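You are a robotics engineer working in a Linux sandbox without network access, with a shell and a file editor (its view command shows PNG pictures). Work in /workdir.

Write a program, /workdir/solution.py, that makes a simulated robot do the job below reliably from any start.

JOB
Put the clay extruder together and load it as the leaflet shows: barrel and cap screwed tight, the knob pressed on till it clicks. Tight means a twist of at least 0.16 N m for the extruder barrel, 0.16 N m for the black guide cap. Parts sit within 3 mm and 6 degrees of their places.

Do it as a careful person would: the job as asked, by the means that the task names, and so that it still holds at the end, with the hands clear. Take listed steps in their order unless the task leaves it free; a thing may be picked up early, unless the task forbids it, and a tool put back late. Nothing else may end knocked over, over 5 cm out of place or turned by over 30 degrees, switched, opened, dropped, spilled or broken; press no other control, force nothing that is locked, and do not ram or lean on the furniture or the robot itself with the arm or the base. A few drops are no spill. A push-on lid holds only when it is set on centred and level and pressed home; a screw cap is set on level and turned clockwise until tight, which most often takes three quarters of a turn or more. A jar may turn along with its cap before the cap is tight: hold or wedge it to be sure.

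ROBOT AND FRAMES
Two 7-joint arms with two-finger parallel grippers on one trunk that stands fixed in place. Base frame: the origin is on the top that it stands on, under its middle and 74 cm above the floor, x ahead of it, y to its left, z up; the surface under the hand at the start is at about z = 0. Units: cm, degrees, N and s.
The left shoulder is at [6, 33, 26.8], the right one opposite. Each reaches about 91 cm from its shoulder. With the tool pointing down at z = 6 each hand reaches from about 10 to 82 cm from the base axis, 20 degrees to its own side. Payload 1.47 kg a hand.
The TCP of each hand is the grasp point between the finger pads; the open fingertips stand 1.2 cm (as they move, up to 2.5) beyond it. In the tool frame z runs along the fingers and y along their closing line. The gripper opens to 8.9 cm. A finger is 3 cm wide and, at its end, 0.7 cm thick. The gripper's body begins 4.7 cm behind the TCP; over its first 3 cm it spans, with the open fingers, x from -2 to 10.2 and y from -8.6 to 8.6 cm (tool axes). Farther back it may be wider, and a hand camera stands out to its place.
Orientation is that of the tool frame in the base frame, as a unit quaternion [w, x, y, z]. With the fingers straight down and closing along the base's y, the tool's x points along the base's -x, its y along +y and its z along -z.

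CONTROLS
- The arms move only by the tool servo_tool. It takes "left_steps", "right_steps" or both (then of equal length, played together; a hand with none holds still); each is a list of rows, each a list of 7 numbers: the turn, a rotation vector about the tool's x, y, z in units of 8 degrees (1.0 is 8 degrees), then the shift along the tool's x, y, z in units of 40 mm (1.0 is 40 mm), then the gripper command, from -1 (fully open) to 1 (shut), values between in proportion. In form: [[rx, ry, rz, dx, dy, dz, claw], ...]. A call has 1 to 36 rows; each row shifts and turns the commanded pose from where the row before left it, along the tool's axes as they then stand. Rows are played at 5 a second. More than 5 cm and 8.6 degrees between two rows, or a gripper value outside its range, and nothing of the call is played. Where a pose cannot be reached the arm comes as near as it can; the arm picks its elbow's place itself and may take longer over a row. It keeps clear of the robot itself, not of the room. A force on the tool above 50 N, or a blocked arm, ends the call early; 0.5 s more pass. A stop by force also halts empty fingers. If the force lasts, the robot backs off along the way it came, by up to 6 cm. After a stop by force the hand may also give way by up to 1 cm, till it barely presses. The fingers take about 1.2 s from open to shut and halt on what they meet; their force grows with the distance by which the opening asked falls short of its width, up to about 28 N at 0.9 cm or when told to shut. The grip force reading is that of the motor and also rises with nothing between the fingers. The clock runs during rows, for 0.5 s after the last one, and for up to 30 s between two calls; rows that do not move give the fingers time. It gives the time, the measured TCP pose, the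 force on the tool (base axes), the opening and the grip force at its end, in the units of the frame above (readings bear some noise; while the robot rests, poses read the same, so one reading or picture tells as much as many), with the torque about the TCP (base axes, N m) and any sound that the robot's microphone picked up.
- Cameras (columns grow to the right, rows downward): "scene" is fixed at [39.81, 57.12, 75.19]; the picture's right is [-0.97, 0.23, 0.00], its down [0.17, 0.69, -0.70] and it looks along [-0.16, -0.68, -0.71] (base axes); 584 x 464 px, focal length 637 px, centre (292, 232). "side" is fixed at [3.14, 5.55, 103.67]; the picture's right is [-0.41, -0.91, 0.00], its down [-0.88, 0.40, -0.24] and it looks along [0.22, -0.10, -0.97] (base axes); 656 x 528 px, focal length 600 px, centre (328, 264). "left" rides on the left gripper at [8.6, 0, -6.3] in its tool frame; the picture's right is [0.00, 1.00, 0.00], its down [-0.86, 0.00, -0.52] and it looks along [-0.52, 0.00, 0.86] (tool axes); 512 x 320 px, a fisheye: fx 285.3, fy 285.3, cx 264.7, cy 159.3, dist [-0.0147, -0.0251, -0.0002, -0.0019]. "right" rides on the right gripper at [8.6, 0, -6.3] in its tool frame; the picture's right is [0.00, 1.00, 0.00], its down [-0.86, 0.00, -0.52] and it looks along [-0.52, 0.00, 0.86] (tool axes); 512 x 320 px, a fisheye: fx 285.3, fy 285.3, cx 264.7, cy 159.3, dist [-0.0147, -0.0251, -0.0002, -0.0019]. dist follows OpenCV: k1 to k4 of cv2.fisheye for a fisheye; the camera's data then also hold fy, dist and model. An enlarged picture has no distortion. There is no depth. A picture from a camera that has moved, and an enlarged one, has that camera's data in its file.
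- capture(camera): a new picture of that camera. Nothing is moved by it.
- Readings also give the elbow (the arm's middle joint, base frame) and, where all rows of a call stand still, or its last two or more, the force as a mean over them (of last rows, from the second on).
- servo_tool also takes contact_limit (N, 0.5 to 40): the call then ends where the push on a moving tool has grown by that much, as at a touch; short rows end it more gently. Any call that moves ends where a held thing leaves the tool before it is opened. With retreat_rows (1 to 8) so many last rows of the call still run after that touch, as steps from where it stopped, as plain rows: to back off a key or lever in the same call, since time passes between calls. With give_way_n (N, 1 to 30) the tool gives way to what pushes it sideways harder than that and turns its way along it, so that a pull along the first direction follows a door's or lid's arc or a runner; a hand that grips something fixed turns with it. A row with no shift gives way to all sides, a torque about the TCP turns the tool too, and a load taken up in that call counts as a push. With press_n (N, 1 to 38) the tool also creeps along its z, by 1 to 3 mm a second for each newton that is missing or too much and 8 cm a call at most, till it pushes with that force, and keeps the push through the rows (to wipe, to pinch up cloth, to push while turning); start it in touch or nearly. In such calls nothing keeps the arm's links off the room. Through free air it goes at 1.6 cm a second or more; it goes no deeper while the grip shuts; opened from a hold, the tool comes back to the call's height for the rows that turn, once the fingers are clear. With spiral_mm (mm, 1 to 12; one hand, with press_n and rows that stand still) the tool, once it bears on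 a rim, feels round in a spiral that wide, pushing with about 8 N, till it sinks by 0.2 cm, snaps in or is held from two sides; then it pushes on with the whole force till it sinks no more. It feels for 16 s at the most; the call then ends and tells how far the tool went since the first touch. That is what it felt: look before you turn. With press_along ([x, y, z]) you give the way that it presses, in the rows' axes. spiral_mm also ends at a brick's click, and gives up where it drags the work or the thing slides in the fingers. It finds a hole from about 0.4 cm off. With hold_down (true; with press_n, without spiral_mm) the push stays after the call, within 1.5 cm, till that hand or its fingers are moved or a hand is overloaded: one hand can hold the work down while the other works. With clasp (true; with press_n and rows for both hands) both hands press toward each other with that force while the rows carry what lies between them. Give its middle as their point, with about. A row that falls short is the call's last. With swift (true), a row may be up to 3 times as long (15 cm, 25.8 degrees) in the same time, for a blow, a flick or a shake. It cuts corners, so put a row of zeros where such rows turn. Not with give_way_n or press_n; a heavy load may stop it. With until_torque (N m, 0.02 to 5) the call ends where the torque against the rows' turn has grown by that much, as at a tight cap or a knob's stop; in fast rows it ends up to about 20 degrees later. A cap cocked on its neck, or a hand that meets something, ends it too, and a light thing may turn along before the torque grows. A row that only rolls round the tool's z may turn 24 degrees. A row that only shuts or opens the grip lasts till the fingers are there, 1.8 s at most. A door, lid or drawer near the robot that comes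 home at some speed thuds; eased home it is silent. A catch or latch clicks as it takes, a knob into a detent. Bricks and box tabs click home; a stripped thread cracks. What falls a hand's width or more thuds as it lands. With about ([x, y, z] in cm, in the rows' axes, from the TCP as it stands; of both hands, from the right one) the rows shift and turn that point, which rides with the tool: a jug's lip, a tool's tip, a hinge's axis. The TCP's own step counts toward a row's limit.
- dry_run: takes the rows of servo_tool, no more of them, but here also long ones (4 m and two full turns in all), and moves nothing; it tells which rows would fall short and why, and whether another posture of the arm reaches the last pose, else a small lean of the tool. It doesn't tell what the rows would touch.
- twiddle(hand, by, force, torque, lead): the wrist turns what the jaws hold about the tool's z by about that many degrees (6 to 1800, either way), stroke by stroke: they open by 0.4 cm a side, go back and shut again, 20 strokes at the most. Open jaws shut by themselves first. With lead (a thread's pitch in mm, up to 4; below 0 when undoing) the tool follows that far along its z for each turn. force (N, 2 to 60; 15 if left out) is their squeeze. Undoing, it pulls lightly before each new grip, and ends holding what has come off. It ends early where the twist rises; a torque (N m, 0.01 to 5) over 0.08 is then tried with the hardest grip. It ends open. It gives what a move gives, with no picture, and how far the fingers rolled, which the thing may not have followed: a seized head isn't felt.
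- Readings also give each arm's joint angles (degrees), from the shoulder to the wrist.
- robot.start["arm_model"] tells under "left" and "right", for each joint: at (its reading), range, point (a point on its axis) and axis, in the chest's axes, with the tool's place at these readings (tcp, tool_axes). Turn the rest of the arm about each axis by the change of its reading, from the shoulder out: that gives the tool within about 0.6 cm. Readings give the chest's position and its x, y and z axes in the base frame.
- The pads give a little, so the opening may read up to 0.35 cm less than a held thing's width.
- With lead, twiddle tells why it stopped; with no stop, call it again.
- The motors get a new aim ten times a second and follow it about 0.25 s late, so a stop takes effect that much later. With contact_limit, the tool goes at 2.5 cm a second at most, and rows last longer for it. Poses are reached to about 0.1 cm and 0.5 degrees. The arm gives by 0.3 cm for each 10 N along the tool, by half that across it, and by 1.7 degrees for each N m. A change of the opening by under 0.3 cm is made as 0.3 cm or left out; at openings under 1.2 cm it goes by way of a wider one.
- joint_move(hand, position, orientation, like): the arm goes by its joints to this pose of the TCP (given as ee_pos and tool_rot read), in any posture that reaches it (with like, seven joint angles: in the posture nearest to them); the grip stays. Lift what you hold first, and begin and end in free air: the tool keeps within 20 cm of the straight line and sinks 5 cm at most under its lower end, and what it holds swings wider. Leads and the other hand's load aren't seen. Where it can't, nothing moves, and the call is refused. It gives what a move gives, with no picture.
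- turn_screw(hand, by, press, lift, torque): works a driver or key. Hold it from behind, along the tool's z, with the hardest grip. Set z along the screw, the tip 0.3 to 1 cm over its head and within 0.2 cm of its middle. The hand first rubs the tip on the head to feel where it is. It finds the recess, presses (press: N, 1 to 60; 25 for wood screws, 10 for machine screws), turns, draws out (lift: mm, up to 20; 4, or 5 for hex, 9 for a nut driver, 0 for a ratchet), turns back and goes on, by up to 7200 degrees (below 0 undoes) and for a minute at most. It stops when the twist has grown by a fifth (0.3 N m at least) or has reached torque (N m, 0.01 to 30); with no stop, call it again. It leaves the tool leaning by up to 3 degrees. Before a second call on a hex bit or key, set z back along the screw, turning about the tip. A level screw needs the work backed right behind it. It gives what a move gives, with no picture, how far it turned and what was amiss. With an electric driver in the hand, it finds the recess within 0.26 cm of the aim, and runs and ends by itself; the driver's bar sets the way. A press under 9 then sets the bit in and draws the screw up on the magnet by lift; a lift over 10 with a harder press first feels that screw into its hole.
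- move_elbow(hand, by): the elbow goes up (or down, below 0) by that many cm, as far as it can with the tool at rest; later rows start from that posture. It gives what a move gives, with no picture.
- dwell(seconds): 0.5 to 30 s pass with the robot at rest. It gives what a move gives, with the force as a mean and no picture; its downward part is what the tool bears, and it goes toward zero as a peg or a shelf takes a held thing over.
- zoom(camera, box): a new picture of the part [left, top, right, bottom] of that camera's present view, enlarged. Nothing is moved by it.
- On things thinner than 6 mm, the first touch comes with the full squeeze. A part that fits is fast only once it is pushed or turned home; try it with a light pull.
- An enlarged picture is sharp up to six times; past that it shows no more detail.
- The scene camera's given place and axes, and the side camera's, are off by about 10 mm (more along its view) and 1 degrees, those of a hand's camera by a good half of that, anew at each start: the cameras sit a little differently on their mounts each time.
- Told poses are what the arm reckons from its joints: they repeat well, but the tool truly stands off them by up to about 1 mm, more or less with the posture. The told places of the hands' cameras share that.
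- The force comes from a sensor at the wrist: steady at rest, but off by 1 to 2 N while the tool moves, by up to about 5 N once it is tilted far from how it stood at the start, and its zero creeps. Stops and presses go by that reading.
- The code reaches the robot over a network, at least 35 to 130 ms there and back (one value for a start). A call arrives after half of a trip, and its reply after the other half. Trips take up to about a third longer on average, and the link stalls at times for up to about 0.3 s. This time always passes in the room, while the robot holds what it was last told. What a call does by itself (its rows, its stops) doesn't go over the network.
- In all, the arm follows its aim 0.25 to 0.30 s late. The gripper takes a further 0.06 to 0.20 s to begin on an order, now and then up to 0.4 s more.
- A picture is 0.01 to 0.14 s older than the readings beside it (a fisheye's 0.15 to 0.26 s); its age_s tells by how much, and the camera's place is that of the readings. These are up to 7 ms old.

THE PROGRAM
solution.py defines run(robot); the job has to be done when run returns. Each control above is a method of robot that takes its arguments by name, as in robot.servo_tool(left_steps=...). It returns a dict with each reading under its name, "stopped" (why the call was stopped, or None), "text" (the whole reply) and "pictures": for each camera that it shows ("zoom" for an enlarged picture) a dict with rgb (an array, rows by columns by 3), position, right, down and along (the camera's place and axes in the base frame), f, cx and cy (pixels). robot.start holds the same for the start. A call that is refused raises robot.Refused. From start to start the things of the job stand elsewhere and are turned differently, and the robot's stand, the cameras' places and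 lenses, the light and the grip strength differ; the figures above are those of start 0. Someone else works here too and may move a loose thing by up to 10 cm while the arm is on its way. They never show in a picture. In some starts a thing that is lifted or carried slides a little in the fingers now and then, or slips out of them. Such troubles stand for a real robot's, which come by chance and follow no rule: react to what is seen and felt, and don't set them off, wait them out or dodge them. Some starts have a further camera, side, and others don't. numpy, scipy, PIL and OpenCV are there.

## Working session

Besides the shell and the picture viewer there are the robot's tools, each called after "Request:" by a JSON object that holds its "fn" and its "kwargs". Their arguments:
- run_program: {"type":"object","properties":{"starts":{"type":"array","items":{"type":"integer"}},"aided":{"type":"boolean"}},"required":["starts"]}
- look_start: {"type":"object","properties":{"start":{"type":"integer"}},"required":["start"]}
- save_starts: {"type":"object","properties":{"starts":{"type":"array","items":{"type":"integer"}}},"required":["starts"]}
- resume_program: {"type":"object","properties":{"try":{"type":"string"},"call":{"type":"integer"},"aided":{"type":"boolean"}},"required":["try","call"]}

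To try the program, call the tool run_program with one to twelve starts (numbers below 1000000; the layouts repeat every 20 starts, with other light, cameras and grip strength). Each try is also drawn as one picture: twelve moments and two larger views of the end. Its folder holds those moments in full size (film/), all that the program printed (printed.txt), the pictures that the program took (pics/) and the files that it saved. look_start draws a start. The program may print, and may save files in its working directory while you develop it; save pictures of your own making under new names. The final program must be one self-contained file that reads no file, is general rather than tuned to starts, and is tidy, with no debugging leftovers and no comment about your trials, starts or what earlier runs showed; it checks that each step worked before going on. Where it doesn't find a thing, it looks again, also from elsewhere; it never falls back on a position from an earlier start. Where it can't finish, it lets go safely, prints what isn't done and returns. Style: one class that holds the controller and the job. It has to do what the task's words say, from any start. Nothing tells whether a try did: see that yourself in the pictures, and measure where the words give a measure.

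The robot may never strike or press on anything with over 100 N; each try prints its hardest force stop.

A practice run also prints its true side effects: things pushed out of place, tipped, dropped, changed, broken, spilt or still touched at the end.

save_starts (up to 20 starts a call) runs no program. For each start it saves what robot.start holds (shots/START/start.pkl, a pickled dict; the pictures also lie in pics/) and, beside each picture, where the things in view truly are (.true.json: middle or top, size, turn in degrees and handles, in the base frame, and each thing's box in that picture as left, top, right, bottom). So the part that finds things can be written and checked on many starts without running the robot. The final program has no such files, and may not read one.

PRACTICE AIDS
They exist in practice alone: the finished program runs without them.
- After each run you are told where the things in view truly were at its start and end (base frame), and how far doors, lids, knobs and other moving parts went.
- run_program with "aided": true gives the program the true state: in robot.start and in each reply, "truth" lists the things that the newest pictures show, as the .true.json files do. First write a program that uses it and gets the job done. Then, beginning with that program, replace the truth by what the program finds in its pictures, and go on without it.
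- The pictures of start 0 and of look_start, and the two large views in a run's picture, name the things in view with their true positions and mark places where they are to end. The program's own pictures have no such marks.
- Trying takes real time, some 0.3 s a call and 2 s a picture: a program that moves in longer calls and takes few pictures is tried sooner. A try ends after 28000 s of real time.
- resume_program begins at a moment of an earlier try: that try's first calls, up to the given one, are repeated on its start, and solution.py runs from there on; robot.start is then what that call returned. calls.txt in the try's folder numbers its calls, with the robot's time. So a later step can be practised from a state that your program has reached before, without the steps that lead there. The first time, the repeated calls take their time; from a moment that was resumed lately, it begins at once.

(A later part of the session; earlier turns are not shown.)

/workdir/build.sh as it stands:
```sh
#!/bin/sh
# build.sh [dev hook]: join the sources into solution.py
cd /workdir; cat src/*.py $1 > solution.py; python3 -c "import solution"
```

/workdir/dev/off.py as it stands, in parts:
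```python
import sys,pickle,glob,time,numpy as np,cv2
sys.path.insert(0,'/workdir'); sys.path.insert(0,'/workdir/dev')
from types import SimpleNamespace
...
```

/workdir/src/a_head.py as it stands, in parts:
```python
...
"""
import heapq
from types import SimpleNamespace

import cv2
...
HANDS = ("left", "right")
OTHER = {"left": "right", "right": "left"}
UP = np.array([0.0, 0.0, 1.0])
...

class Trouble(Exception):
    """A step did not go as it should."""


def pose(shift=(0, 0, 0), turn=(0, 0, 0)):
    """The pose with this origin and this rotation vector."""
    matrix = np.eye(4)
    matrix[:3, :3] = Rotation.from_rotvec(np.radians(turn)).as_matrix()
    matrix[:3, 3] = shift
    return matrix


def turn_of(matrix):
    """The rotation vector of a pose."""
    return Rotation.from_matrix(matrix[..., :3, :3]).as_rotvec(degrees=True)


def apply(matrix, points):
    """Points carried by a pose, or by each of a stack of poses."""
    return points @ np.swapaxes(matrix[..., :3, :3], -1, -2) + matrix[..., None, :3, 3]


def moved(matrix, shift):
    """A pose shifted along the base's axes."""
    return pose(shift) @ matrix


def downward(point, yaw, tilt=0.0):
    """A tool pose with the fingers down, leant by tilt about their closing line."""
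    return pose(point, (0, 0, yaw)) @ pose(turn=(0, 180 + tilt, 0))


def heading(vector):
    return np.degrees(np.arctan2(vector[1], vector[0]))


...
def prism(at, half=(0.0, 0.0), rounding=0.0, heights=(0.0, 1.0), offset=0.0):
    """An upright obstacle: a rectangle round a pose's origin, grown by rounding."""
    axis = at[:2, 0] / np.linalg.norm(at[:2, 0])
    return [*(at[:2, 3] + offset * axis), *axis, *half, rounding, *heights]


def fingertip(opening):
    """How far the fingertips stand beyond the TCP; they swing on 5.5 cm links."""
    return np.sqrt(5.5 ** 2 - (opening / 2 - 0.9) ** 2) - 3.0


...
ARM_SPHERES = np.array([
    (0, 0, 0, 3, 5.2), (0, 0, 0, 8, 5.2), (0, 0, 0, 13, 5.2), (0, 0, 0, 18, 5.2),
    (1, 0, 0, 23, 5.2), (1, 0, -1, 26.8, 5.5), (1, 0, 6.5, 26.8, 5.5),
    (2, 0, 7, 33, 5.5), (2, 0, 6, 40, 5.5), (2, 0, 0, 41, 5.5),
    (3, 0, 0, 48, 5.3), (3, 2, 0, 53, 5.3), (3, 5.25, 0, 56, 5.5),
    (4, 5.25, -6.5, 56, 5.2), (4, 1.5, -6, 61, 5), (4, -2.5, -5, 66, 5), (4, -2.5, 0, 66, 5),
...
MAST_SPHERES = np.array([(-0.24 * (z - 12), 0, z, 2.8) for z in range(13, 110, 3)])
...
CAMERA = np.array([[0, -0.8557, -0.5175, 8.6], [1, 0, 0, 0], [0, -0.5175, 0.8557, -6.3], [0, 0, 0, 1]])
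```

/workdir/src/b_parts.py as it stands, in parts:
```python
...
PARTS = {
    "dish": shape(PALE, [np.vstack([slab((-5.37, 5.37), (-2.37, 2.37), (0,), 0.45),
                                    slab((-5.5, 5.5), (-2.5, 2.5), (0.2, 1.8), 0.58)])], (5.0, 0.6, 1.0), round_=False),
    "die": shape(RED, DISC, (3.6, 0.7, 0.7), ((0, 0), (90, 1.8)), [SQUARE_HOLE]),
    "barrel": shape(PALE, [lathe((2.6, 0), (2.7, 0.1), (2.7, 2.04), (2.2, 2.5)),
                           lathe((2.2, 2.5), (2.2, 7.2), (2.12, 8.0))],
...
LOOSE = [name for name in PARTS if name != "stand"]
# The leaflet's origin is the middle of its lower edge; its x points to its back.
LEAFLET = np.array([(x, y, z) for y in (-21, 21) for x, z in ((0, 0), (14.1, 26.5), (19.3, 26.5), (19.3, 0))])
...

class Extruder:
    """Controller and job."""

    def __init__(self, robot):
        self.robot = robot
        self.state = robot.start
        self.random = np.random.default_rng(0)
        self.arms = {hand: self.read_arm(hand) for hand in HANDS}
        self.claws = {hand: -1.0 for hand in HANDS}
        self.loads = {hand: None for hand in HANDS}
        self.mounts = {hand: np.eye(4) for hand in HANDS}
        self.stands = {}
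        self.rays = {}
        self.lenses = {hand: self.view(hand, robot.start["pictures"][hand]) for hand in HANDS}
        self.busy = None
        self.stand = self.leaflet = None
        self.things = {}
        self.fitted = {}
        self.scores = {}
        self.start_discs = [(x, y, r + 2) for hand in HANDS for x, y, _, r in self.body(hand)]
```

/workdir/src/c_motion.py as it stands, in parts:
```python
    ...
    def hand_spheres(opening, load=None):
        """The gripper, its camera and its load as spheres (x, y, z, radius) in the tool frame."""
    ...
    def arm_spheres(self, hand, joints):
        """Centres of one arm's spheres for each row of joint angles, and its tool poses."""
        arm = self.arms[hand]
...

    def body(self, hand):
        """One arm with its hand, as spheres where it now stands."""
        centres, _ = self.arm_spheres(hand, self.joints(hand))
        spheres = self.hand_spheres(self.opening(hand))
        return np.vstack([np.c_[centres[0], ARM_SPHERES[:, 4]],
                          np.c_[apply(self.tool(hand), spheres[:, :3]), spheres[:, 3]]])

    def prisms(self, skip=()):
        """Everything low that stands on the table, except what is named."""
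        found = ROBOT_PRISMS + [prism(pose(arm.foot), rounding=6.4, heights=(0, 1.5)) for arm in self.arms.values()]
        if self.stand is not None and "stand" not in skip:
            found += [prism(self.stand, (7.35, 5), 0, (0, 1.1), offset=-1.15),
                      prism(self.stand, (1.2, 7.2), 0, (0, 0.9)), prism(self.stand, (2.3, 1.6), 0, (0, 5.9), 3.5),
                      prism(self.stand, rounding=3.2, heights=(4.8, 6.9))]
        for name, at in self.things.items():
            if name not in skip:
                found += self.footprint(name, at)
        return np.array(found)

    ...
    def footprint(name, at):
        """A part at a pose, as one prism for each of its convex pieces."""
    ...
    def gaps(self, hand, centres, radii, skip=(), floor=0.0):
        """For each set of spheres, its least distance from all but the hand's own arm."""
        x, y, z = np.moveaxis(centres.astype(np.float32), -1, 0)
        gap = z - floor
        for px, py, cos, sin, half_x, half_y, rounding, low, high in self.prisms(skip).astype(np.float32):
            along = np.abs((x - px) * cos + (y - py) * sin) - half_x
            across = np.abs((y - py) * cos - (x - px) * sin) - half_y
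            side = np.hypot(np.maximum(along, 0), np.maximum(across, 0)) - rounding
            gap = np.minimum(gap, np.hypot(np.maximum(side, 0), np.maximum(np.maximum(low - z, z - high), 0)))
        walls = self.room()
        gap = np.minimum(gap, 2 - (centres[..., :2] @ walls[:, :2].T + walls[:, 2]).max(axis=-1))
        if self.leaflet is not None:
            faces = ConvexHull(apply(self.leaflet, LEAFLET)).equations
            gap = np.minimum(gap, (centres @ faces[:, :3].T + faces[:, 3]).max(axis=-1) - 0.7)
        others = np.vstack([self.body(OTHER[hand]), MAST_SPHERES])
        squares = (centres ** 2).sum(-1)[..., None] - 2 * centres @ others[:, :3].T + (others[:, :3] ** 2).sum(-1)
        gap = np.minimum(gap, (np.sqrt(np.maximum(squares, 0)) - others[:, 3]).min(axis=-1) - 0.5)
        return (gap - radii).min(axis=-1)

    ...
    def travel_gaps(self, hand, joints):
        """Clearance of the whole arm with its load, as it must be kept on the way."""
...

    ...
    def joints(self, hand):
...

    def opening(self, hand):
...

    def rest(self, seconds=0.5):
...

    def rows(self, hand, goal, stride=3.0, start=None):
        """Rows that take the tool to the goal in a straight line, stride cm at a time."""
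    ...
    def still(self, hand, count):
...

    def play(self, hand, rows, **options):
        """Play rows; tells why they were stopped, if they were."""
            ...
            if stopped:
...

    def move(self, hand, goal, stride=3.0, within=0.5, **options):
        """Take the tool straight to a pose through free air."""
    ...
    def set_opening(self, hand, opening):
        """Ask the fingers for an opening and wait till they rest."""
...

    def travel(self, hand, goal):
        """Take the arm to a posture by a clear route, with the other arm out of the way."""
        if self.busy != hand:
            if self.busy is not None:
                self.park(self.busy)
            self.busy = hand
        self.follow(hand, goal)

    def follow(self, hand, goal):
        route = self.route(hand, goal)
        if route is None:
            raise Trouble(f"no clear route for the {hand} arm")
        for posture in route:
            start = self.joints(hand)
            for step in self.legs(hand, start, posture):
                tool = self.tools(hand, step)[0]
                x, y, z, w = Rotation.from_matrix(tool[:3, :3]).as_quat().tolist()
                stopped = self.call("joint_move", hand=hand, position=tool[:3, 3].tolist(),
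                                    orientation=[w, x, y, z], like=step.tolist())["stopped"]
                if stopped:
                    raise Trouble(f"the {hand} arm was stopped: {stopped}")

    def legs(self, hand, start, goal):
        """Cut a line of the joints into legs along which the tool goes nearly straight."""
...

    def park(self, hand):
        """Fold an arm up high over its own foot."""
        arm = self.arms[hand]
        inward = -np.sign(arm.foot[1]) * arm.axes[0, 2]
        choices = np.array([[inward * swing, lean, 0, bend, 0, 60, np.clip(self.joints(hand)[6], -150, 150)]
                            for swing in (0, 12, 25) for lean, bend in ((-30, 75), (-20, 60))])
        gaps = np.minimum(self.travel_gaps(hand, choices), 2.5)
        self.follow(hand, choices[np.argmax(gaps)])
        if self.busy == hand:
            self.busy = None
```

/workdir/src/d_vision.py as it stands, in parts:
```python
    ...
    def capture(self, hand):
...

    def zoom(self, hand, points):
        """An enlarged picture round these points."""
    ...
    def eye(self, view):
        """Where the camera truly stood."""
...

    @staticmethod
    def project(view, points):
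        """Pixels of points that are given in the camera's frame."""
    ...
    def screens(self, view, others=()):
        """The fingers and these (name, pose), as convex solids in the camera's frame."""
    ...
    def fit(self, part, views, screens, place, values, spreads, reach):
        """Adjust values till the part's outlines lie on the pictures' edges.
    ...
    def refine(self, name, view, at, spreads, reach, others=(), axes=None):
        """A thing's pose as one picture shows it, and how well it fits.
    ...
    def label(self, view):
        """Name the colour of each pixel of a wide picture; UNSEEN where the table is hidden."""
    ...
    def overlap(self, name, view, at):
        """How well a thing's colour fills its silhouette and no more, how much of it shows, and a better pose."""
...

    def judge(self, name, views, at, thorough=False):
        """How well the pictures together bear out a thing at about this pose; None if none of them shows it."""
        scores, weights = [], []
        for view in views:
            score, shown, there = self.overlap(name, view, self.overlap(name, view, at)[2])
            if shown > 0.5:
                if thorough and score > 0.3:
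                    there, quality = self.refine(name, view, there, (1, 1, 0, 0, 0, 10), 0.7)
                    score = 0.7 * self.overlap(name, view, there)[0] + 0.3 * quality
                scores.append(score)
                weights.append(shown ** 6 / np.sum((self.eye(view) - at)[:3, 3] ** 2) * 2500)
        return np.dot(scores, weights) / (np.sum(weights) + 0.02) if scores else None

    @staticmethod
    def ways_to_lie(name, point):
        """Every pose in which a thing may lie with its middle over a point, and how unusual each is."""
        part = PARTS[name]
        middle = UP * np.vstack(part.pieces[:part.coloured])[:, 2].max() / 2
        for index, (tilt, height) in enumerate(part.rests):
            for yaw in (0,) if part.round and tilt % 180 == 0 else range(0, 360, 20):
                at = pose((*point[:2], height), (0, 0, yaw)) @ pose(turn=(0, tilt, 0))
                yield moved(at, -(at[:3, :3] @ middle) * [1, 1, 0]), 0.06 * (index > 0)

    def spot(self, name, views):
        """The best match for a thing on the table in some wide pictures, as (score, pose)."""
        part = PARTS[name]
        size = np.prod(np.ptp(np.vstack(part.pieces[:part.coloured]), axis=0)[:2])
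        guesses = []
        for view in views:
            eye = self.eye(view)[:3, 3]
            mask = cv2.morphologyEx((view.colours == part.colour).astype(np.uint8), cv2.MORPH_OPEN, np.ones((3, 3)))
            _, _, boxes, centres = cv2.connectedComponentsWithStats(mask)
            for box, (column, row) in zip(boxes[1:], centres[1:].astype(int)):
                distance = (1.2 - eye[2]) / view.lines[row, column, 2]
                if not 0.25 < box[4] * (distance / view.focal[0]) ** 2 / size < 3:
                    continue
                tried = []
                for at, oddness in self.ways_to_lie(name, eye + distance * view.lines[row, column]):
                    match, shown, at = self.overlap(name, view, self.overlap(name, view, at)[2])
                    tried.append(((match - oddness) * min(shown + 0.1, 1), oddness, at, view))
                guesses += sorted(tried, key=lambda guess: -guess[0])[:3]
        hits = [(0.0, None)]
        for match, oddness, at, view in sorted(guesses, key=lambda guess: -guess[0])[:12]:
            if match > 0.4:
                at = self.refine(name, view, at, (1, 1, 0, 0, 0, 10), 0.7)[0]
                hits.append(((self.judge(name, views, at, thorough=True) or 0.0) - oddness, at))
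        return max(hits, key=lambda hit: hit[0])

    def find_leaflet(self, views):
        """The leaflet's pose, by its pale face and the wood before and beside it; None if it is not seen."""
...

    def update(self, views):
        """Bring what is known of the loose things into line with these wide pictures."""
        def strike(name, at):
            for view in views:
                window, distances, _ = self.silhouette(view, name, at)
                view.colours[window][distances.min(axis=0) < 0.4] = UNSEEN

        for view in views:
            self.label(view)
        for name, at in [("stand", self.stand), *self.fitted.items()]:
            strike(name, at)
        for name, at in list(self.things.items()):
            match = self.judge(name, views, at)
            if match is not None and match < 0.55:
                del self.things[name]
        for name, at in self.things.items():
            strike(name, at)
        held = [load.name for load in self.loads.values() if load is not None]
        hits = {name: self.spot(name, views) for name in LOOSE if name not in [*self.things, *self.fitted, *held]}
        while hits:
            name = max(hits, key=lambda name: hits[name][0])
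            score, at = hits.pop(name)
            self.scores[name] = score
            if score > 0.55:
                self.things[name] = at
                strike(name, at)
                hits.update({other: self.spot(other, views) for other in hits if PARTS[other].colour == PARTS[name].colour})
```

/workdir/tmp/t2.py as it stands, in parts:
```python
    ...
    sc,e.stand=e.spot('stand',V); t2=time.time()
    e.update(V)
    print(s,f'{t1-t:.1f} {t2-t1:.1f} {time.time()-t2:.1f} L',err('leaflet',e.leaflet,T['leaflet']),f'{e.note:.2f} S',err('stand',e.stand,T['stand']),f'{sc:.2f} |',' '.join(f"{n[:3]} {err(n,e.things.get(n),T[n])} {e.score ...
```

```bash
cd /workdir && python3 - <<'E'
p='src/d_vision.py'; s=open(p).read()
a=s.index("    def judge("); b=s.index("    @staticmethod\n    def ways_to_lie")
s=s[:a]+'''    def judge(self, name, views, at, thorough=False):
        """How well the pictures bear out a thing at about this pose (None if none shows it), and its pose."""
        verdicts = []
        for view in views:
            score, shown, there = self.overlap(name, view, self.overlap(name, view, at)[2])
            if shown > 0.5:
                if thorough and score > 0.3:
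                    there, quality = self.refine(name, view, there, (1, 1, 0, 0, 0, 10), 0.7)
                    score = 0.7 * self.overlap(name, view, there)[0] + 0.3 * quality
                verdicts.append((score, shown ** 6 * 2500 / np.sum((self.eye(view) - at)[:3, 3] ** 2), there))
        if not verdicts:
            return None, at
        scores, weights, poses = zip(*verdicts)
        return np.dot(scores, weights) / (np.sum(weights) + 0.02), poses[np.argmax(np.power(scores, 4) * weights)]

'''+s[b:]
s=s.replace("def ways_to_lie(name, point):","def ways_to_lie(name, point, anyhow):").replace("enumerate(part.rests):","enumerate(part.rests if anyhow else part.rests[:1]):").replace("range(0, 360, 20)","range(0, 180 if name == \"dish\" else 360, 12)")
s=s.replace("def spot(self, name, views):","def spot(self, name, views, anyhow=False):").replace("view.lines[row, column]):","view.lines[row, column], anyhow):")
s=s.replace('''                at = self.refine(name, view, at, (1, 1, 0, 0, 0, 10), 0.7)[0]
                hits.append(((self.judge(name, views, at, thorough=True) or 0.0) - oddness, at))
''','''                score, at = self.judge(name, views, at, thorough=True)
                hits.append(((score or 0.0) - oddness, at))
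''').replace("for match, oddness, at, view in sorted","for match, oddness, at in sorted").replace("oddness, at, view))","oddness, at))").replace("[:12]:","[:8]:")
s=s.replace("match = self.judge(name, views, at)\n","match = self.judge(name, views, at)[0]\n")
s=s.replace("def update(self, views):","def update(self, views, anyhow=True):").replace("self.spot(name, views) for name in LOOSE if","self.spot(name, views, anyhow)\n                for name in LOOSE if").replace("hits.update({other: self.spot(other, views) for other in hits if","hits.update({other: self.spot(other, views, anyhow)\n                             for other in hits if")
open(p,'w').write(s)
E
sed -i 's/e.update(V)/e.update(V,False)/' tmp/t2.py; python3 tmp/t2.py | cut -c1-175
cat > src/e_look.py <<'E'

    # ---- looking round ----

    def reach(self, hand, plans):
        """Take the arm to the first of these plans that it has a route to; gives that plan's index."""
        for _, index, posture in plans[:6]:
            if self.travel(hand, posture):
                return index
        raise Trouble(f"the {hand} arm finds no way there")

    def look(self, hand, point, distance, yaw=0, tilts=(25, 10)):
        """A wide picture of a point from about that distance, with the hand turned as near to yaw as may be."""
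        paths, costs = [], []
        for turn, (rank, tilt) in product(range(-180, 180, 20), enumerate(tilts)):
            tool = downward((0, 0, 0), yaw + turn, tilt)
            camera = tool @ CAMERA
            paths.append([moved(tool, point - camera[:3, 3] - distance * camera[:3, 2])])
            costs.append(rank + abs(turn) / 15)
        self.reach(hand, self.rank(hand, paths, costs, self.hand_spheres(self.opening(hand), self.loads[hand])))
        self.rest()
        return self.capture(hand)

    def look_round(self, stations, done):
        """Wide pictures from these (hand, x, y, yaw) in turn, till done(pictures) is true."""
        views = []
        for hand, x, y, yaw in stations:
            try:
                views.append(self.look(hand, np.array([x, y, 0.0]), 50, yaw))
            except Trouble:
                continue
            if done(views):
                break
        return views

    def find_fixtures(self, views):
        """Look for the leaflet and the stand in these pictures; tells whether both are found."""
        if len(views) > 1:
            self.leaflet = self.find_leaflet(views)
            for view in views:
                self.label(view)
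            score, stand = self.spot("stand", views)
            self.stand = stand if score > 0.6 else None
        return self.leaflet is not None and self.stand is not None

    def calibrate(self, hand):
        """Learn from the bare stand how a hand's camera sits, and where this arm reckons the stand to be."""
        stand, middle = PARTS["stand"], apply(self.stand, np.array([[-1.0, 0, 3]]))[0]
        wides, closes, seen = [], [], []
        for distance, yaw, tilts in ((48, 0, (25, 10)), (26, 70, (0, 15)), (26, -70, (0, 15)), (26, -160, (0, 15)),
                                     (21, 0, (0, 15))):
            wides.append(self.look(hand, middle, distance, yaw, tilts))
            self.label(wides[-1])
            at = self.judge("stand", wides[-1:], self.stand, thorough=True)[1]
            close = self.zoom(hand, apply(at, stand.corners))
            at, quality = self.refine("stand", close, at, (1, 1, 1, 1, 1, 2), 0.6)
            if quality > 0.4:
                closes.append(close)
                seen.append(np.linalg.inv(at) @ self.eye(close))
        if len(closes) < 3:
            raise Trouble(f"the {hand} camera does not make out the stand")

        def place(values, index):
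            """values: the camera's shift and turn on its mount, the stand's, and each posture's own error."""
            mount, at, own = (pose(*values[6 * k:6 * k + 6].reshape(2, 3)) for k in (0, 1, 2 + index))
            return np.linalg.inv(closes[index].camera @ mount) @ self.stand @ own @ at

        errors = [self.stand_error(close, at) for close, at in zip(closes, seen)]
        spreads = np.r_[[0.6] * 6, 2, 2, 0.05, 0, 0, 3, ([0.03] * 3 + [0.03] * 3) * len(closes)]
        values = np.concatenate([np.zeros(12), *errors])
        for reach in (0.3, 0.15):
            values, quality = self.fit(stand, closes, [self.screens(close) for close in closes], place, values,
                                       spreads, reach)
            self.mounts[hand] = pose(values[:3], values[3:6])
        self.stand = self.stands[hand] = self.stand @ pose(values[6:9], values[9:12])
        self.trace("calibrated", hand, quality, values)
        return wides

    def stand_error(self, view, eye):
        error = np.linalg.inv(self.stand) @ view.camera @ np.linalg.inv(eye)
        return np.r_[error[:3, 3], turn_of(error)]

    def survey(self):
        """Find the leaflet, the stand and the loose things, and calibrate both hands' cameras."""
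        for hand in HANDS:
            self.move(hand, moved(self.tool(hand), UP * max(34 - self.tool(hand)[2, 3], 0)))
        self.park("right")
        views = self.look_round(STATIONS["left"] + STATIONS["right"], self.find_fixtures)
        if not self.find_fixtures(views):
            raise Trouble("the leaflet or the stand is nowhere to be seen")
        self.update(views, anyhow=False)
        views += self.calibrate("left") + self.calibrate("right")
        views += self.look_round(STATIONS["right"][:1], len)
        leaflet = self.find_leaflet(views)
        self.leaflet = self.leaflet if leaflet is None else leaflet
        self.things = {}
        self.update(views, anyhow=False)

    def search(self, name):
        """Look all over the table for a thing that is not where it was."""
        def found(views):
            self.update(views[-1:])
            return name in self.things

        first = self.busy or "left"
        self.look_round(STATIONS[first] + STATIONS[OTHER[first]], found)
        if name not in self.things:
            raise Trouble(f"the {name} is nowhere to be seen")

    def trace(self, *words):
        pass
E
python3 - <<'E'
import os
os.chdir('/workdir')
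p='src/a_head.py'; s=open(p).read()
s=s.replace("import heapq\n","import heapq\nfrom itertools import product\n"); open(p,'w').write(s)
p='src/b_parts.py'; s=open(p).read()
s=s.replace("\n\nclass Extruder",'''# Where each hand looks from above, as (hand, x, y, yaw).
STATIONS = {hand: [(hand, x, side * y, side * yaw) for x, y, yaw in
                   ((30, 24, 0), (36, -4, 0), (20, 2, 0), (46, 12, 0), (34, 34, 60), (34, 0, 180), (20, 20, -60))]
            for hand, side in (("left", 1), ("right", -1))}


class Extruder'''); open(p,'w').write(s)
p='src/c_motion.py'; s=open(p).read()
s=s.replace('''        self.follow(hand, goal)

    def follow(self, hand, goal):
        route = self.route(hand, goal)
        if route is None:
            raise Trouble(f"no clear route for the {hand} arm")
        for posture in route:''','''        return self.follow(hand, goal)

    def follow(self, hand, goal):
        """Take the arm to a posture; tells whether there was a clear route."""
        route = self.route(hand, goal)
        for posture in route or ():''')
s=s.replace('''                    raise Trouble(f"the {hand} arm was stopped: {stopped}")
''','''                    raise Trouble(f"the {hand} arm was stopped: {stopped}")
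        return route is not None
''')
s=s.replace('''        self.follow(hand, choices[np.argmax(gaps)])
''','''        if not any(self.follow(hand, choices[index]) for index in np.argsort(-gaps, kind="stable")):
            raise Trouble(f"the {hand} arm cannot fold up")
''')
open(p,'w').write(s)
E
```

```text
20 1.0 2.2 5.0 L 0.2 0.89 S 0.8 0.80 | dis 1.0 0.86 die 1.0 0.77 bar 0.7 0.69 bro 1.4 0.85 whi 0.4 0.80 plu 0.8 0.73 cap 0.6 0.86 kno 0.6 0.78 gre 0.8 0.82 yel 0.7 0.82
21 0.8 2.2 5.3 L 0.8 0.77 S 0.8 0.81 | dis 0.9 0.80 die 1.0 0.81 bar 0.9 0.75 bro 0.7 0.90 whi 0.8 0.89 plu 1.2 0.75 cap 1.2 0.87 kno 1.0 0.79 gre 1.0 0.85 yel 0.7 0.81
22 0.8 2.2 5.1 L 1.4 0.89 S 1.2 0.78 | dis 1.2 0.84 die 1.0 0.74 bar 1.1/4 0.68 bro 1.2 0.82 whi 1.3 0.80 plu 0.7 0.64 cap 1.2 0.81 kno 0.5 0.77 gre 0.9 0.80 yel 1.1 0.81
23 0.9 2.2 5.0 L 0.5 0.94 S 0.7 0.82 | dis 0.6 0.88 die 0.9 0.72 bar 0.7 0.70 bro 0.5 0.89 whi 0.8 0.82 plu 1.1 0.80 cap 0.9 0.86 kno 0.7 0.81 gre 0.9 0.86 yel 0.8 0.84
24 0.7 2.2 4.2 L 0.6 0.94 S 0.3 0.81 | dis 0.5 0.85 die 0.3 0.77 bar 0.4 0.78 bro 0.3 0.78 whi 0.3 0.77 plu 0.4 0.74 cap 0.4 0.90 kno 0.4 0.78 gre 0.4 0.83 yel 0.5 0.80
25 0.8 1.9 5.8 L 0.3 0.83 S 1.5 0.80 | dis 1.6 0.88 die 1.3 0.80 bar 1.5 0.75 bro 1.5 0.86 whi 1.5 0.86 plu 1.5 0.73 cap 1.4 0.85 kno 1.4 0.78 gre 1.4 0.83 yel 1.3 0.80
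26 0.8 2.0 5.4 L 0.7 0.96 S 0.9 0.78 | dis 1.2 0.79 die 0.7 0.80 bar 0.5/4 0.63 bro 0.7 0.85 whi 1.0 0.87 plu 1.0 0.69 cap 0.8 0.85 kno 0.6 0.76 gre 0.7 0.80 yel 0.7 0.83
27 0.8 1.6 4.4 L 0.5 0.97 S 0.5 0.77 | dis 0.4 0.90 die 0.4 0.79 bar 0.3 0.72 bro 0.9 0.83 whi 0.9 0.87 plu 1.0 0.67 cap 0.8 0.79 kno 0.6 0.78 gre 0.4 0.83 yel 0.9 0.85
28 0.8 2.2 5.4 L 0.7 0.94 S 1.2 0.83 | dis 1.5 0.75 die 0.3 0.82 bar 0.3 0.77 bro 0.2 0.88 whi 0.4 0.86 plu 1.3 0.71 cap 1.4 0.87 kno 0.3 0.80 gre 1.1 0.84 yel 1.2 0.80
29 0.8 1.6 4.7 L 0.5 0.92 S 0.4 0.81 | dis 0.7/4 0.76 die 0.3 0.82 bar 0.5 0.78 bro 0.6 0.89 whi 0.3 0.83 plu 0.3 0.74 cap 0.3 0.83 kno 0.9 0.79 gre 0.5 0.87 yel 0.6 0.85
30 0.8 1.8 5.0 L 0.3 0.93 S 0.2 0.83 | dis 0.6 0.90 die 0.3 0.79 bar 1.0 0.59 bro 0.4 0.91 whi 1.0 0.86 plu 0.1 0.76 cap 0.4 0.90 kno 0.6 0.80 gre 0.9 0.88 yel 0.9 0.84
31 0.8 2.0 5.3 L 0.2 0.86 S 0.4 0.80 | dis 0.6/3 0.78 die 0.6 0.76 bar 0.7/3 0.75 bro 0.7 0.79 whi 0.9 0.85 plu 0.4 0.74 cap 0.5 0.88 kno 0.2 0.81 gre 0.8 0.82 yel 0.6 0.80
32 0.8 1.9 5.0 L 0.6 0.79 S 1.7 0.78 | dis 0.3 0.82 die 1.9 0.75 bar 1.8 0.79 bro 1.7 0.85 whi 1.7 0.78 plu 1.8 0.68 cap 1.8 0.82 kno 1.6 0.78 gre 1.7 0.80 yel 0.2 0.83
33 0.8 1.9 5.3 L 0.4 0.97 S 0.9 0.83 | dis 1.0 0.83 die 0.7 0.81 bar 0.6 0.75 bro 0.9 0.89 whi 0.2 0.84 plu 0.3 0.73 cap 0.7 0.87 kno 0.9 0.77 gre 1.0 0.84 yel 0.9 0.81
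34 0.8 2.0 4.3 L 0.5 0.95 S 1.1 0.81 | dis 0.8 0.79 die 0.8 0.79 bar 0.6 0.81 bro 0.8 0.89 whi 1.2 0.88 plu 0.7 0.76 cap 1.0 0.92 kno 1.1 0.62 gre 0.8 0.84 yel 0.7 0.81
35 0.8 1.9 5.1 L 1.1 0.91 S 0.6 0.84 | dis 1.2 0.76 die 0.6 0.80 bar 0.5/5 0.75 bro 0.7 0.90 whi 0.8 0.83 plu 0.6 0.76 cap 0.4 0.93 kno 0.7 0.81 gre 0.6 0.86 yel 0.5 0.81
36 0.8 1.8 5.2 L 0.8 0.97 S 0.6 0.80 | dis 1.0 0.82 die 0.7 0.79 bar 0.9 0.76 bro 0.8 0.87 whi 0.9 0.85 plu 0.6 0.64 cap 0.4 0.84 kno 0.7 0.78 gre 0.7 0.84 yel 0.9 0.81
37 0.7 2.3 4.8 L 1.3/7 0.76 S 1.6 0.79 | dis 2.4 0.83 die 1.6 0.80 bar 1.2/75 0.72 bro 1.9 0.87 whi 0.2 0.85 plu 1.6 0.75 cap 0.4 0.86 kno 0.7 0.76 gre 1.2 0.87 yel 1.4 0.82
38 0.9 2.1 5.2 L 0.8 0.93 S 1.1 0.80 | dis 0.1 0.84 die 1.2 0.84 bar 1.3/4 0.75 bro 0.3 0.90 whi 1.2 0.83 plu 0.1 0.78 cap 0.2 0.93 kno 1.1 0.79 gre 0.9 0.88 yel 0.2 0.83
39 1.0 2.2 4.8 L 0.9 0.82 S 0.4 0.79 | dis 0.5 0.87 die 0.4 0.82 bar 0.1 0.79 bro 0.6 0.89 whi 0.5 0.84 plu 0.2 0.83 cap 0.3 0.87 kno 0.5 0.79 gre 0.1 0.88 yel 0.4 0.81
```

```bash
cd /workdir && python3 - <<'E'
p='src/c_motion.py'; s=open(p).read()
s=s.replace('''    def body(self, hand):
        """One arm with its hand, as spheres where it now stands."""
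        centres, _ = self.arm_spheres(hand, self.joints(hand))
        spheres = self.hand_spheres(self.opening(hand))
        return np.vstack([np.c_[centres[0], ARM_SPHERES[:, 4]],
                          np.c_[apply(self.tool(hand), spheres[:, :3]), spheres[:, 3]]])
''','''    def body(self, hand, folded=False):
        """One arm with its hand, as spheres where it now stands or where it would be folded up."""
        centres, tools = self.arm_spheres(hand, self.folds(hand)[0] if folded else self.joints(hand))
        spheres = self.hand_spheres(self.opening(hand))
        return np.vstack([np.c_[centres[0], ARM_SPHERES[:, 4]],
                          np.c_[apply(tools[0] if folded else self.tool(hand), spheres[:, :3]), spheres[:, 3]]])
''')
s=s.replace('''                      prism(self.stand, rounding=3.2, heights=(4.8, 6.9))]
''','''                      prism(self.stand, rounding=3.2, heights=(4.8, 6.9))]
            found += [piece for name, at in self.fitted.items() for piece in self.footprint(name, at)]
''')
s=s.replace("others = np.vstack([self.body(OTHER[hand]), MAST_SPHERES])","others = np.vstack([self.body(OTHER[hand], folded=OTHER[hand] == self.busy), MAST_SPHERES])")
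a=s.index("    def park(")
s=s[:a]+'''    def folds(self, hand):
        """Postures in which an arm waits, high over its own foot."""
        arm = self.arms[hand]
        inward = -np.sign(arm.foot[1]) * arm.axes[0, 2]
        return np.array([[inward * swing, lean, 0, bend, 0, 60, np.clip(self.joints(hand)[6], -150, 150)]
                         for swing in (0, 12, 25) for lean, bend in ((-30, 75), (-20, 60))])

    def park(self, hand):
        folds = self.folds(hand)
        gaps = np.minimum(self.travel_gaps(hand, folds), 2.5)
        if not any(self.follow(hand, folds[index]) for index in np.argsort(-gaps, kind="stable")):
            raise Trouble(f"the {hand} arm cannot fold up")
        if self.busy == hand:
            self.busy = None
'''
open(p,'w').write(s)
p='src/e_look.py'; s=open(p).read()
s=s.replace('''                seen.append(np.linalg.inv(at) @ self.eye(close))
''','''                error = np.linalg.inv(self.stand) @ close.camera @ np.linalg.inv(self.eye(close)) @ at
                errors += [*error[:3, 3], *turn_of(error)]
''').replace("wides, closes, seen = [], [], []","wides, closes, errors = [], [], []")
s=s.replace("        errors = [self.stand_error(close, at) for close, at in zip(closes, seen)]\n","").replace("np.concatenate([np.zeros(12), *errors])","np.r_[np.zeros(12), errors]")
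a=s.index("    def stand_error"); b=s.index("    def survey")
s=s[:a]+s[b:]
s=s.replace("np.r_[[0.6] * 6, 2, 2, 0.05, 0, 0, 3, ([0.03] * 3 + [0.03] * 3) * len(closes)]","np.r_[[0.6] * 6, 2, 2, 0.05, 0, 0, 3, [0.03] * len(errors)]")
open(p,'w').write(s)
E
cat > src/f_handle.py <<'E'

    # ---- taking and setting down ----

    @staticmethod
    def grips(name, at, tilts):
        """Ways to grip a thing at a pose, as (tool pose, the thing's pose, cost)."""
        part, standing = PARTS[name], at[2, 2] > 0.9
        tip = fingertip(part.width)
        spot = np.array([[0, 0, part.pinch + 0.5 if standing else part.waist]])
        if name == "dish":  # by the end that stays clear of the stand's ring
            spot[0, 0] = -3.6
            choices = [(at @ pose(turn=(0, 0, end)), heading(at[:, 0]) + turn) for end in (0, 180) for turn in (0, 180)]
        elif abs(at[2, 2]) > 0.9:
            choices = [(at, yaw) for yaw in range(0, 360, 15)]
        else:
            choices = [(at, heading(at[:, 2]) + turn) for turn in (0, 180)]
        found = []
        for (there, yaw), tilt in product(choices, tilts):
            sine, cosine = np.sin(np.radians(tilt)), np.cos(np.radians(tilt))
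            tool = downward(apply(there, spot)[0], yaw, tilt)
            tool = tool @ pose((1.2 * sine, 0, 0.5 - tip) if standing else (0, 0, 1.2 - tip))
            tool = moved(tool, UP * max(0.25 + tip * cosine + 1.55 * abs(sine) - tool[2, 3], 0))
            found.append((tool, there, abs((yaw + 180) % 360 - 180) / 120 + abs(tilt) / 30))
        return found

    def plan_grips(self, name, at, tilts, hands=HANDS):
        """Grips that an arm can make, best first."""
        grips = self.grips(name, at, tilts)
        paths = [[moved(tool, UP * height) for height in (HOVER, 5, 2.5, 0)] for tool, _, _ in grips]
        spheres = self.hand_spheres(PARTS[name].width + LEEWAY)
        plans = []
        for hand in hands:
            for cost, index, posture in self.rank(hand, paths, [grip[2] for grip in grips], spheres, [name]):
                tool, there, _ = grips[index]
                load = SimpleNamespace(name=name, pose=np.linalg.inv(tool) @ there)
                plans.append(SimpleNamespace(cost=cost + 1.5 * (hand != self.busy), hand=hand, tool=tool, load=load,
                                             posture=posture))
        return sorted(plans, key=lambda plan: plan.cost)

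    def plan_rests(self, hand, load):
        """Ways to stand a held thing on a free spot, from which it can be taken from above: (plans, poses)."""
        name = load.name
        grid = np.array([(x, y, 0.0) for x in range(16, 50, 3) for y in range(-36, 37, 3)])
        free = self.gaps(hand, grid[:, None] + UP, np.zeros(1), [name], floor=-50)
        here = self.things.get(name, self.tool(hand))[:3, 3]
        spots = grid[np.argsort(np.maximum(12 - free, 0) + 0.08 * np.linalg.norm(grid - here, axis=1))[:24:3]]
        rests = [pose(spot, (0, 0, yaw)) for spot in spots for yaw in range(0, 360, 30)]
        paths = [[moved(rest, UP * height) @ np.linalg.inv(load.pose) for height in (HOVER, 5, 2.5, 0.1)]
                 for rest in rests]
        spheres = self.hand_spheres(PARTS[name].width + LEEWAY, load)
        return self.rank(hand, paths, np.arange(len(rests)) // 12 * 0.2, spheres, [name], least=0.6, tries=60), rests

    def choose_grip(self, name):
        """A grip from straight above if the thing stands and there is room; else one to stand it elsewhere."""
        at = self.things[name]
        plans = self.plan_grips(name, at, (0,)) if at[2, 2] > 0.9 else []
        if plans:
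            return plans
        plans = self.plan_grips(name, at, (15, -15, 30, -30, 45) if at[2, 2] > 0.9 else (45, 35, 25, 55, -25, -35))
        plans = [plan for plan in plans[:12] if self.plan_rests(plan.hand, plan.load)[0]]
        if not plans:
            raise Trouble(f"no grip reaches the {name}")
        return plans

    def approach(self, name):
        """Bring a hand over a thing, till the thing is seen to lie as the grip supposes; gives the grip."""
        for _ in range(5):
            if name not in self.things:
                self.search(name)
            plans = self.choose_grip(name)
            plan = next((plan for plan in plans[:6] if self.travel(plan.hand, plan.posture)), None)
            if plan is None:
                raise Trouble(f"no arm finds a way to the {name}")
            self.set_opening(plan.hand, PARTS[name].width + LEEWAY)
            before = dict(self.things)
            del self.things[name]
            self.update([self.capture(plan.hand)])
            self.trace("hover", name, plan)
            if name in self.things and all(self.near(other, at, before.get(other)) for other, at in self.things.items()):
                return plan
        raise Trouble(f"the {name} does not stay where it is seen")

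    @staticmethod
    def near(name, at, other):
        """Whether two poses of a thing fill nearly the same space."""
        if other is None:
            return False
        spheres = PARTS[name].spheres[:, :3]
        return np.linalg.norm(apply(at, spheres)[:, None] - apply(other, spheres), axis=2).min(axis=1).max() < 1.5

    def regrip(self, plan):
        """The grip like the one planned, for the thing's pose as now known."""
        name = plan.load.name
        at = self.things[name]
        tilt = np.degrees(np.arcsin(plan.tool[2, 0]))
        grips = self.grips(name, at, (tilt,))
        return min(grips, key=lambda grip: np.abs(grip[0] - plan.tool).sum())[:2]

    def inspect(self, hand, name, at, spreads=(0.5, 0.5, 0.02, 0, 0, 5), reach=0.5):
        """A thing's pose from an enlarged picture, and how well it fits."""
        view = self.zoom(hand, apply(at, PARTS[name].corners))
        others = [(other, there) for other, there in {**self.things, **self.fitted}.items() if other != name]
        starts = [at @ pose(turn=(0, 0, yaw)) for yaw in range(0, 90, 15)] if name == "die" else [at]
        fits = [self.refine(name, view, start, spreads, reach, others) for start in starts]
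        self.trace("inspect", name, view, *max(fits, key=lambda fit: fit[1]))
        return max(fits, key=lambda fit: fit[1])

    def take(self, name):
        """Pick a thing up; gives the hand that holds it."""
        part = PARTS[name]
        plan = self.approach(name)
        hand, (tool, at) = plan.hand, self.regrip(plan)
        top = apply(at, part.corners)[:, 2].max()
        lowest = apply(tool, np.array([(side * 1.55, 0, fingertip(part.width)) for side in (-1, 1)]))[:, 2].min()
        self.move(hand, moved(tool, UP * (top + 1 - lowest)), contact_limit=10)
        self.things[name], quality = self.inspect(hand, name, at)
        if quality < 0.45 or not self.near(name, self.things[name], at):
            raise Trouble(f"the {name} is not under the hand")
        tool, at = self.regrip(plan)
        self.move(hand, moved(tool, UP * (top + 0.5 - lowest)))
        self.move(hand, tool, stride=0.4, within=0.08, contact_limit=5)
        self.set_opening(hand, 0)
        del self.things[name]
        if abs(self.opening(hand) + 0.15 - part.width) > 0.35:
            raise Trouble(f"the fingers missed the {name}")
        self.loads[hand] = SimpleNamespace(name=name, pose=np.linalg.inv(self.tool(hand)) @ at)
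        self.loads[hand].pose[1, 3] = 0.0
        self.move(hand, moved(tool, UP * HOVER), stride=1.5)
        self.feel(hand)
        return hand

    def feel(self, hand, view=None):
        """Measure how the hand now holds its load."""
        load = self.loads[hand]
        part = PARTS[load.name]
        if abs(self.opening(hand) + 0.15 - part.width) > 0.5:
            raise Trouble(f"the {load.name} has slipped out")
        view = view or self.zoom(hand, apply(self.tool(hand) @ load.pose, part.corners))
        tool = view.camera @ np.linalg.inv(CAMERA)
        spin = 3 if load.name == "die" else 0.3
        for reach in (0.5, 0.15):
            at, quality = self.refine(load.name, view, tool @ load.pose, (0.3, 0.05, 0.3, 0.3, 5, spin), reach, axes=tool)
            self.trace("feel", hand, view, load.pose, np.linalg.inv(tool) @ at, quality)
            load.pose = np.linalg.inv(tool) @ at
        if quality < 0.4:
            raise Trouble(f"the {load.name} is not seen in the fingers")

    def sink(self, hand, goal, stride, limit):
        """Take the tool slowly toward a pose till it pushes with limit; gives how far it is left above it."""
        stopped = self.play(hand, self.rows(hand, goal, stride) + self.still(hand, 2), contact_limit=limit)
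        self.trace("sink", hand, goal, stopped)
        return self.tool(hand)[2, 3] - goal[2, 3]

    def let_go(self, hand, rise):
        """Open the fingers and lift the hand off its load."""
        load, self.loads[hand] = self.loads[hand], None
        self.set_opening(hand, PARTS[load.name].width + LEEWAY)
        self.move(hand, moved(self.tool(hand), UP * rise), stride=1.5)

    def set_down(self, hand):
        """Stand the held thing on a free spot of the table."""
        load = self.loads[hand]
        plans, rests = self.plan_rests(hand, load)
        rest = rests[self.reach(hand, plans)]
        self.rest()
        self.feel(hand)
        goal = rest @ np.linalg.inv(load.pose)
        self.move(hand, moved(goal, UP * 0.6), stride=1.5, contact_limit=10)
        if self.sink(hand, moved(goal, UP * -0.3), 0.06, 3) > 0.7:
            raise Trouble(f"something is under the {load.name}")
        self.things[load.name] = rest
        self.let_go(hand, HOVER)

    def fetch(self, name):
        """Get a thing into a hand that holds it from above; gives the hand."""
        for _ in range(4):
            hand = self.take(name)
            if self.loads[hand].pose[2, 2] < -np.cos(np.radians(8)):
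                return hand
            self.set_down(hand)
        raise Trouble(f"the {name} cannot be taken from above")
E
cat > src/g_job.py <<'E'

    # ---- the job ----

    def present(self, hand, base, seats, ways):
        """Carry the load over its place and line it up with the base part that takes it.

        seats are the load's possible poses in the stand's frame, ways the offsets by which it
        may get there. Gives the tool's poses along the way chosen.
        """
        load, stand = self.loads[hand], self.stands[hand]
        choices = [[moved(seat, offset) for offset in way] for seat, way in product(seats, ways)]
        paths = stand @ np.array(choices) @ np.linalg.inv(load.pose)
        costs = [abs(heading(-path[0, :, 0])) / 60 + index % len(ways) * 0.5 for index, path in enumerate(paths)]
        plans = self.rank(hand, paths, costs, self.hand_spheres(self.opening(hand), load), ["stand"])
        way = np.array(choices[self.reach(hand, plans)])
        self.rest()
        under = stand if base == "stand" else stand @ np.linalg.inv(self.stand) @ self.fitted[base]
        corners = apply(under, PARTS[base].corners)
        held = apply(self.tool(hand) @ load.pose, PARTS[load.name].corners)
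        view = self.zoom(hand, np.vstack([held, corners[corners[:, 2] > corners[:, 2].max() - 2.2]]))
        self.feel(hand, view)
        others = [(name, at) for name, at in self.fitted.items() if name != base and name not in ENCLOSED]
        seen, quality = self.refine(base, view, under, (0.08, 0.08, 0.02, 0, 0, 0), 0.25,
                                    others + [(load.name, self.tool(hand) @ load.pose)])
        self.trace("base", base, view, under, seen, quality)
        if quality > 0.5:
            stand = moved(stand, (seen - under)[:3, 3])
        return stand @ way @ np.linalg.inv(load.pose)

    def present_round(self, hand, base, mouth, step=15):
        """Line the load up just over the mouth's height; gives the tool's pose with the load's foot at that height."""
        seats = [pose((0, 0, mouth), (0, 0, yaw)) for yaw in range(0, 360, step)]
        way = self.present(hand, base, seats, [[UP * 5, UP * 2.5, UP * 0]])
        self.move(hand, moved(way[-1], UP * 0.4), stride=1.0, within=0.03)
        return way[-1]

    def check(self, hand, name, seat):
        """See that a part sits at its place, and note it as fitted."""
        stand = self.stands[hand]
        at, quality = self.inspect(hand, name, stand @ seat, (0.2, 0.2, 0.2, 2, 2, 5), 0.3)
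        self.fitted[name] = self.stand @ np.linalg.inv(stand) @ at
        self.trace("check", name, np.linalg.inv(stand) @ at, quality)

    def fit_dish(self, hand):
        seat = pose((-1.95, 0, 0.8))
        ways = [[(x, y, 8.5), (x, y, 4), (x, y, height), (x, 0, height), (x, 0, 0.15), (0, 0, 0.15)]
                for x, y, height in ((-7.4, 0, 1.0), (-1.2, 6.6, 1.5), (-1.2, -6.6, 1.5))]
        way = self.present(hand, "stand", [seat], ways)
        for tool in way[2:]:
            self.move(hand, tool, stride=0.5, within=0.1, contact_limit=6)
        self.sink(hand, moved(way[-1], UP * -0.4), 0.05, 3)
        self.let_go(hand, 10)
        self.check(hand, "dish", seat)

    def fit_die(self, hand):
        mouth = self.present_round(hand, "stand", 6.9, 90)
        self.sink(hand, moved(mouth, UP * -0.75), 0.06, 3)
        self.let_go(hand, 6)
        self.check(hand, "die", pose((0, 0, 6.35)))

    def fit_barrel(self, hand):
        mouth = self.present_round(hand, "stand", 7.75)
        self.sink(hand, moved(mouth, UP * -2), 0.08, 4)

    def assemble(self):
        self.survey()
        self.trace("surveyed")
        self.fit_dish(self.fetch("dish"))
        self.fit_die(self.fetch("die"))
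        self.fit_barrel(self.fetch("barrel"))


def run(robot):
    Extruder(robot).assemble()
E
python3 - <<'E'
p='/workdir/src/a_head.py'; s=open(p).read()
s=s.replace("\n\n\nclass Trouble","\nHOVER = 11.0  # how far above a grip the hand takes its first look\nLEEWAY = 1.8  # how much wider than a thing the fingers open\n\n\nclass Trouble"); open(p,'w').write(s)
p='/workdir/src/b_parts.py'; s=open(p).read()
s=s.replace('# The leaflet\'s origin','ENCLOSED = ("die", "brown plug", "white plug")\n# The leaflet\'s origin'); open(p,'w').write(s)
E
cat > dev/hook.py <<'E'


# ---------------- practice hook ----------------
import pickle, time, traceback, sys
np.set_printoptions(precision=2, suppress=True, linewidth=200)
NAMES={'catch dish':'dish','red die':'die','brown clay plug':'brown plug','white clay plug':'white plug','plunger':'plunger','extruder barrel':'barrel','black guide cap':'cap','orange palm knob':'knob','green die':'green die','yellow die':'yellow die','clay extruder leaflet':'leaflet'}
def _v(T): return f"{T[:3,3]} {turn_of(T).round(1)}"
def _mid(n,T): return apply(T,UP[None]*PARTS[n].height/2)[0]
class Dev(Extruder):
    LOUD=False
    def __init__(self,robot):
        self.lines=[]; self.truth={}; self.n=0; self.log=[]; self.t0=time.time()
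        super().__init__(robot)
    def say(self,*a):
        line=f"[{self.n} {self.state['time']:.0f}s] "+' '.join(str(x) for x in a); self.lines.append(line)
        if self.LOUD: print(line)
    def call(self,control,**a):
        self.n+=1
        r=super().call(control,**a)
        for t in r.get('truth') or []:
            if t['name'] in NAMES: self.truth[NAMES[t['name']]]=t
        extra={k:v for k,v in r.items() if not k.startswith(('left_','right_','chest')) and k not in('text','time','pictures','truth') and v is not None}
        if extra: self.say('   ',control,extra)
        return r
    def view(self,hand,picture):
        v=super().view(hand,picture); v.n=self.n; v.rgb=picture['rgb']; return v
    def tr(self,n,at):
        t=self.truth.get(n)
        return '' if t is None else f"err {_mid(n,at)-t['centre']} true z {t['centre'][2]} tilt {t['tilt']} yaw {t['yaw']} vs {heading(at[:,0]):.0f}"
    def keep(self,tag,view,**k):
        self.log.append(dict(tag=tag,view={a:b for a,b in vars(view).items() if a not in('image','lines','colours')},mounts=dict(self.mounts),truth=dict(self.truth),things=dict(self.things),fitted=dict(self.fitted),stand=self.stand,leaflet=self.leaflet,**k))
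    def update(self,views,anyhow=True):
        for v in views: self.keep('update',v,many=len(views))
        self.scores={}; super().update(views,anyhow)
    def trace(self,tag,*w):
        if tag=='calibrated': self.say(tag,w[0],f'q {w[1]:.2f} mount',w[2][:6],'stand',_v(self.stand),'own',np.abs(w[2][12:].reshape(-1,6)).max(0).round(3))
        elif tag=='surveyed':
            self.say(tag,'leaflet',_v(self.leaflet),' '.join(f"{n[:3]} {self.scores.get(n,0):.2f}"+('/MISS' if n not in self.things else f"/{np.linalg.norm(_mid(n,self.things[n])-self.truth[n]['centre']):.1f}" if n in self.truth else '') for n in LOOSE))
        elif tag=='hover':
            n,p=w; self.say(tag,n,p.hand,f'cost {p.cost:.1f} yaw {heading(p.tool[:,1])-90:.0f} tilt {np.degrees(np.arcsin(p.tool[2,0])):.0f} score {self.scores.get(n,0):.2f}',self.tr(n,self.things[n]) if n in self.things else 'MISS')
        elif tag=='inspect': n,v,at,q=w; self.keep(tag,v,name=n,at=at); self.say(tag,n,f'q {q:.2f}',self.tr(n,at))
        elif tag=='feel':
            h,v,a,b,q=w; n=self.loads[h].name; self.keep(tag,v,name=n,at=v.camera@np.linalg.inv(CAMERA)@b,prior=a)
            self.say(tag,n,f'q {q:.2f} open {self.opening(h)} d',_mid(n,b)-_mid(n,a),turn_of(b@np.linalg.inv(a)).round(1),'mid',_mid(n,b),self.tr(n,self.tool(h)@b))
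        elif tag=='base': n,v,a,b,q=w; self.keep(tag,v,name=n,at=b,prior=a); self.say(tag,n,f'q {q:.2f} d',(b-a)[:3,3])
        elif tag=='sink':
            h,g,s=w; L=self.loads[h]
            self.say(tag,'left',(self.tool(h)-g)[:3,3],'foot',(np.linalg.inv(self.stands[h])@self.tool(h)@L.pose)[:3,3] if L else '','F',self.state[h+'_ft_force'],self.state[h+'_wrist_torque'])
        elif tag=='check': self.say(tag,w[0],_v(w[1]),f'q {w[2]:.2f}')
        else: self.say(tag,*w)
    def snapshot(self,name):
        self.say('SNAPSHOT',name)
        pickle.dump({k:v for k,v in vars(self).items() if k not in('robot','log','lines','rays','state')},open(f'snap_{name}.pkl','wb'))
    def finish(self):
        self.say(f'real {time.time()-self.t0:.0f}s')
        pickle.dump(self.log,open('log.pkl','wb')); open('trace.txt','w').write('\n'.join(self.lines)+'\n')
def run(robot):
    e=Dev(robot)
    try: e.assemble(); e.snapshot('end')
    except Exception: e.say(traceback.format_exc()[-1500:]); print(e.lines[-1][-400:])
    finally: e.finish()
E
./build.sh dev/hook.py
```

```text
(no output)
```

Request:
{"fn": "run_program", "kwargs": {"starts": [24], "aided": true}}

```text
start 24: the program ran to its end; ended at 12 s after 10 calls; force stops 0; side effects: none; picture: runs/011_start24/film.png
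truly, at the start (base frame, cm): catch dish middle [48.3, 29.0, 0.9], turned 101.0 degrees; red die middle [16.1, 10.4, 0.7], turned -37.0 degrees; brown clay plug middle [44.2, 2.0, 1.2], turned -145.0 degrees; white clay plug middle [43.4, -24.3, 1.2], turned -82.0 degrees; plunger middle [43.3, -5.4, 3.4], turned 16.0 degrees; extruder barrel middle [34.8, 16.4, 2.5], turned -118.0 degrees; black guide cap middle [22.9, -23.6, 0.8], turned 52.0 degrees; orange palm knob middle [44.4, -17.8, 1.1], turned 94.0 degrees; clay extruder leaflet middle [58.1, -6.7, 13.3], turned -90.0 degrees; green die middle [26.5, 16.0, 0.7], turned -90.0 degrees; yellow die middle [27.5, 30.0, 0.7], turned -90.0 degrees
truly, at the end (base frame, cm): catch dish middle [48.3, 29.0, 0.9], turned 101.0 degrees; red die middle [16.1, 10.4, 0.7], turned -37.0 degrees; brown clay plug middle [44.2, 2.0, 1.2], turned -145.0 degrees; white clay plug middle [43.4, -24.3, 1.2], turned -82.0 degrees; plunger middle [43.3, -5.4, 3.4], turned 16.0 degrees; extruder barrel middle [34.8, 16.4, 2.5], turned -118.0 degrees; black guide cap middle [22.9, -23.6, 0.8], turned 52.0 degrees; orange palm knob middle [44.4, -17.8, 1.1], turned 94.0 degrees; green die middle [26.5, 16.0, 0.7], turned -90.0 degrees; clay extruder leaflet middle [58.1, -6.7, 13.3], turned -90.0 degrees
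2s] Traceback (most recent call last):
  File "solution.py", line 1308, in run
    try: e.assemble(); e.snapshot('end')
         ~~~~~~~~~~^^
  File "solution.py", line 1241, in assemble
    self.survey()
    ~~~~~~~~~~~^^
  File "solution.py", line 973, in survey
    raise Trouble("the leaflet or the stand is nowhere to be seen")
<run_path>.Trouble: the leaflet or the stand is nowhere to be seen
```

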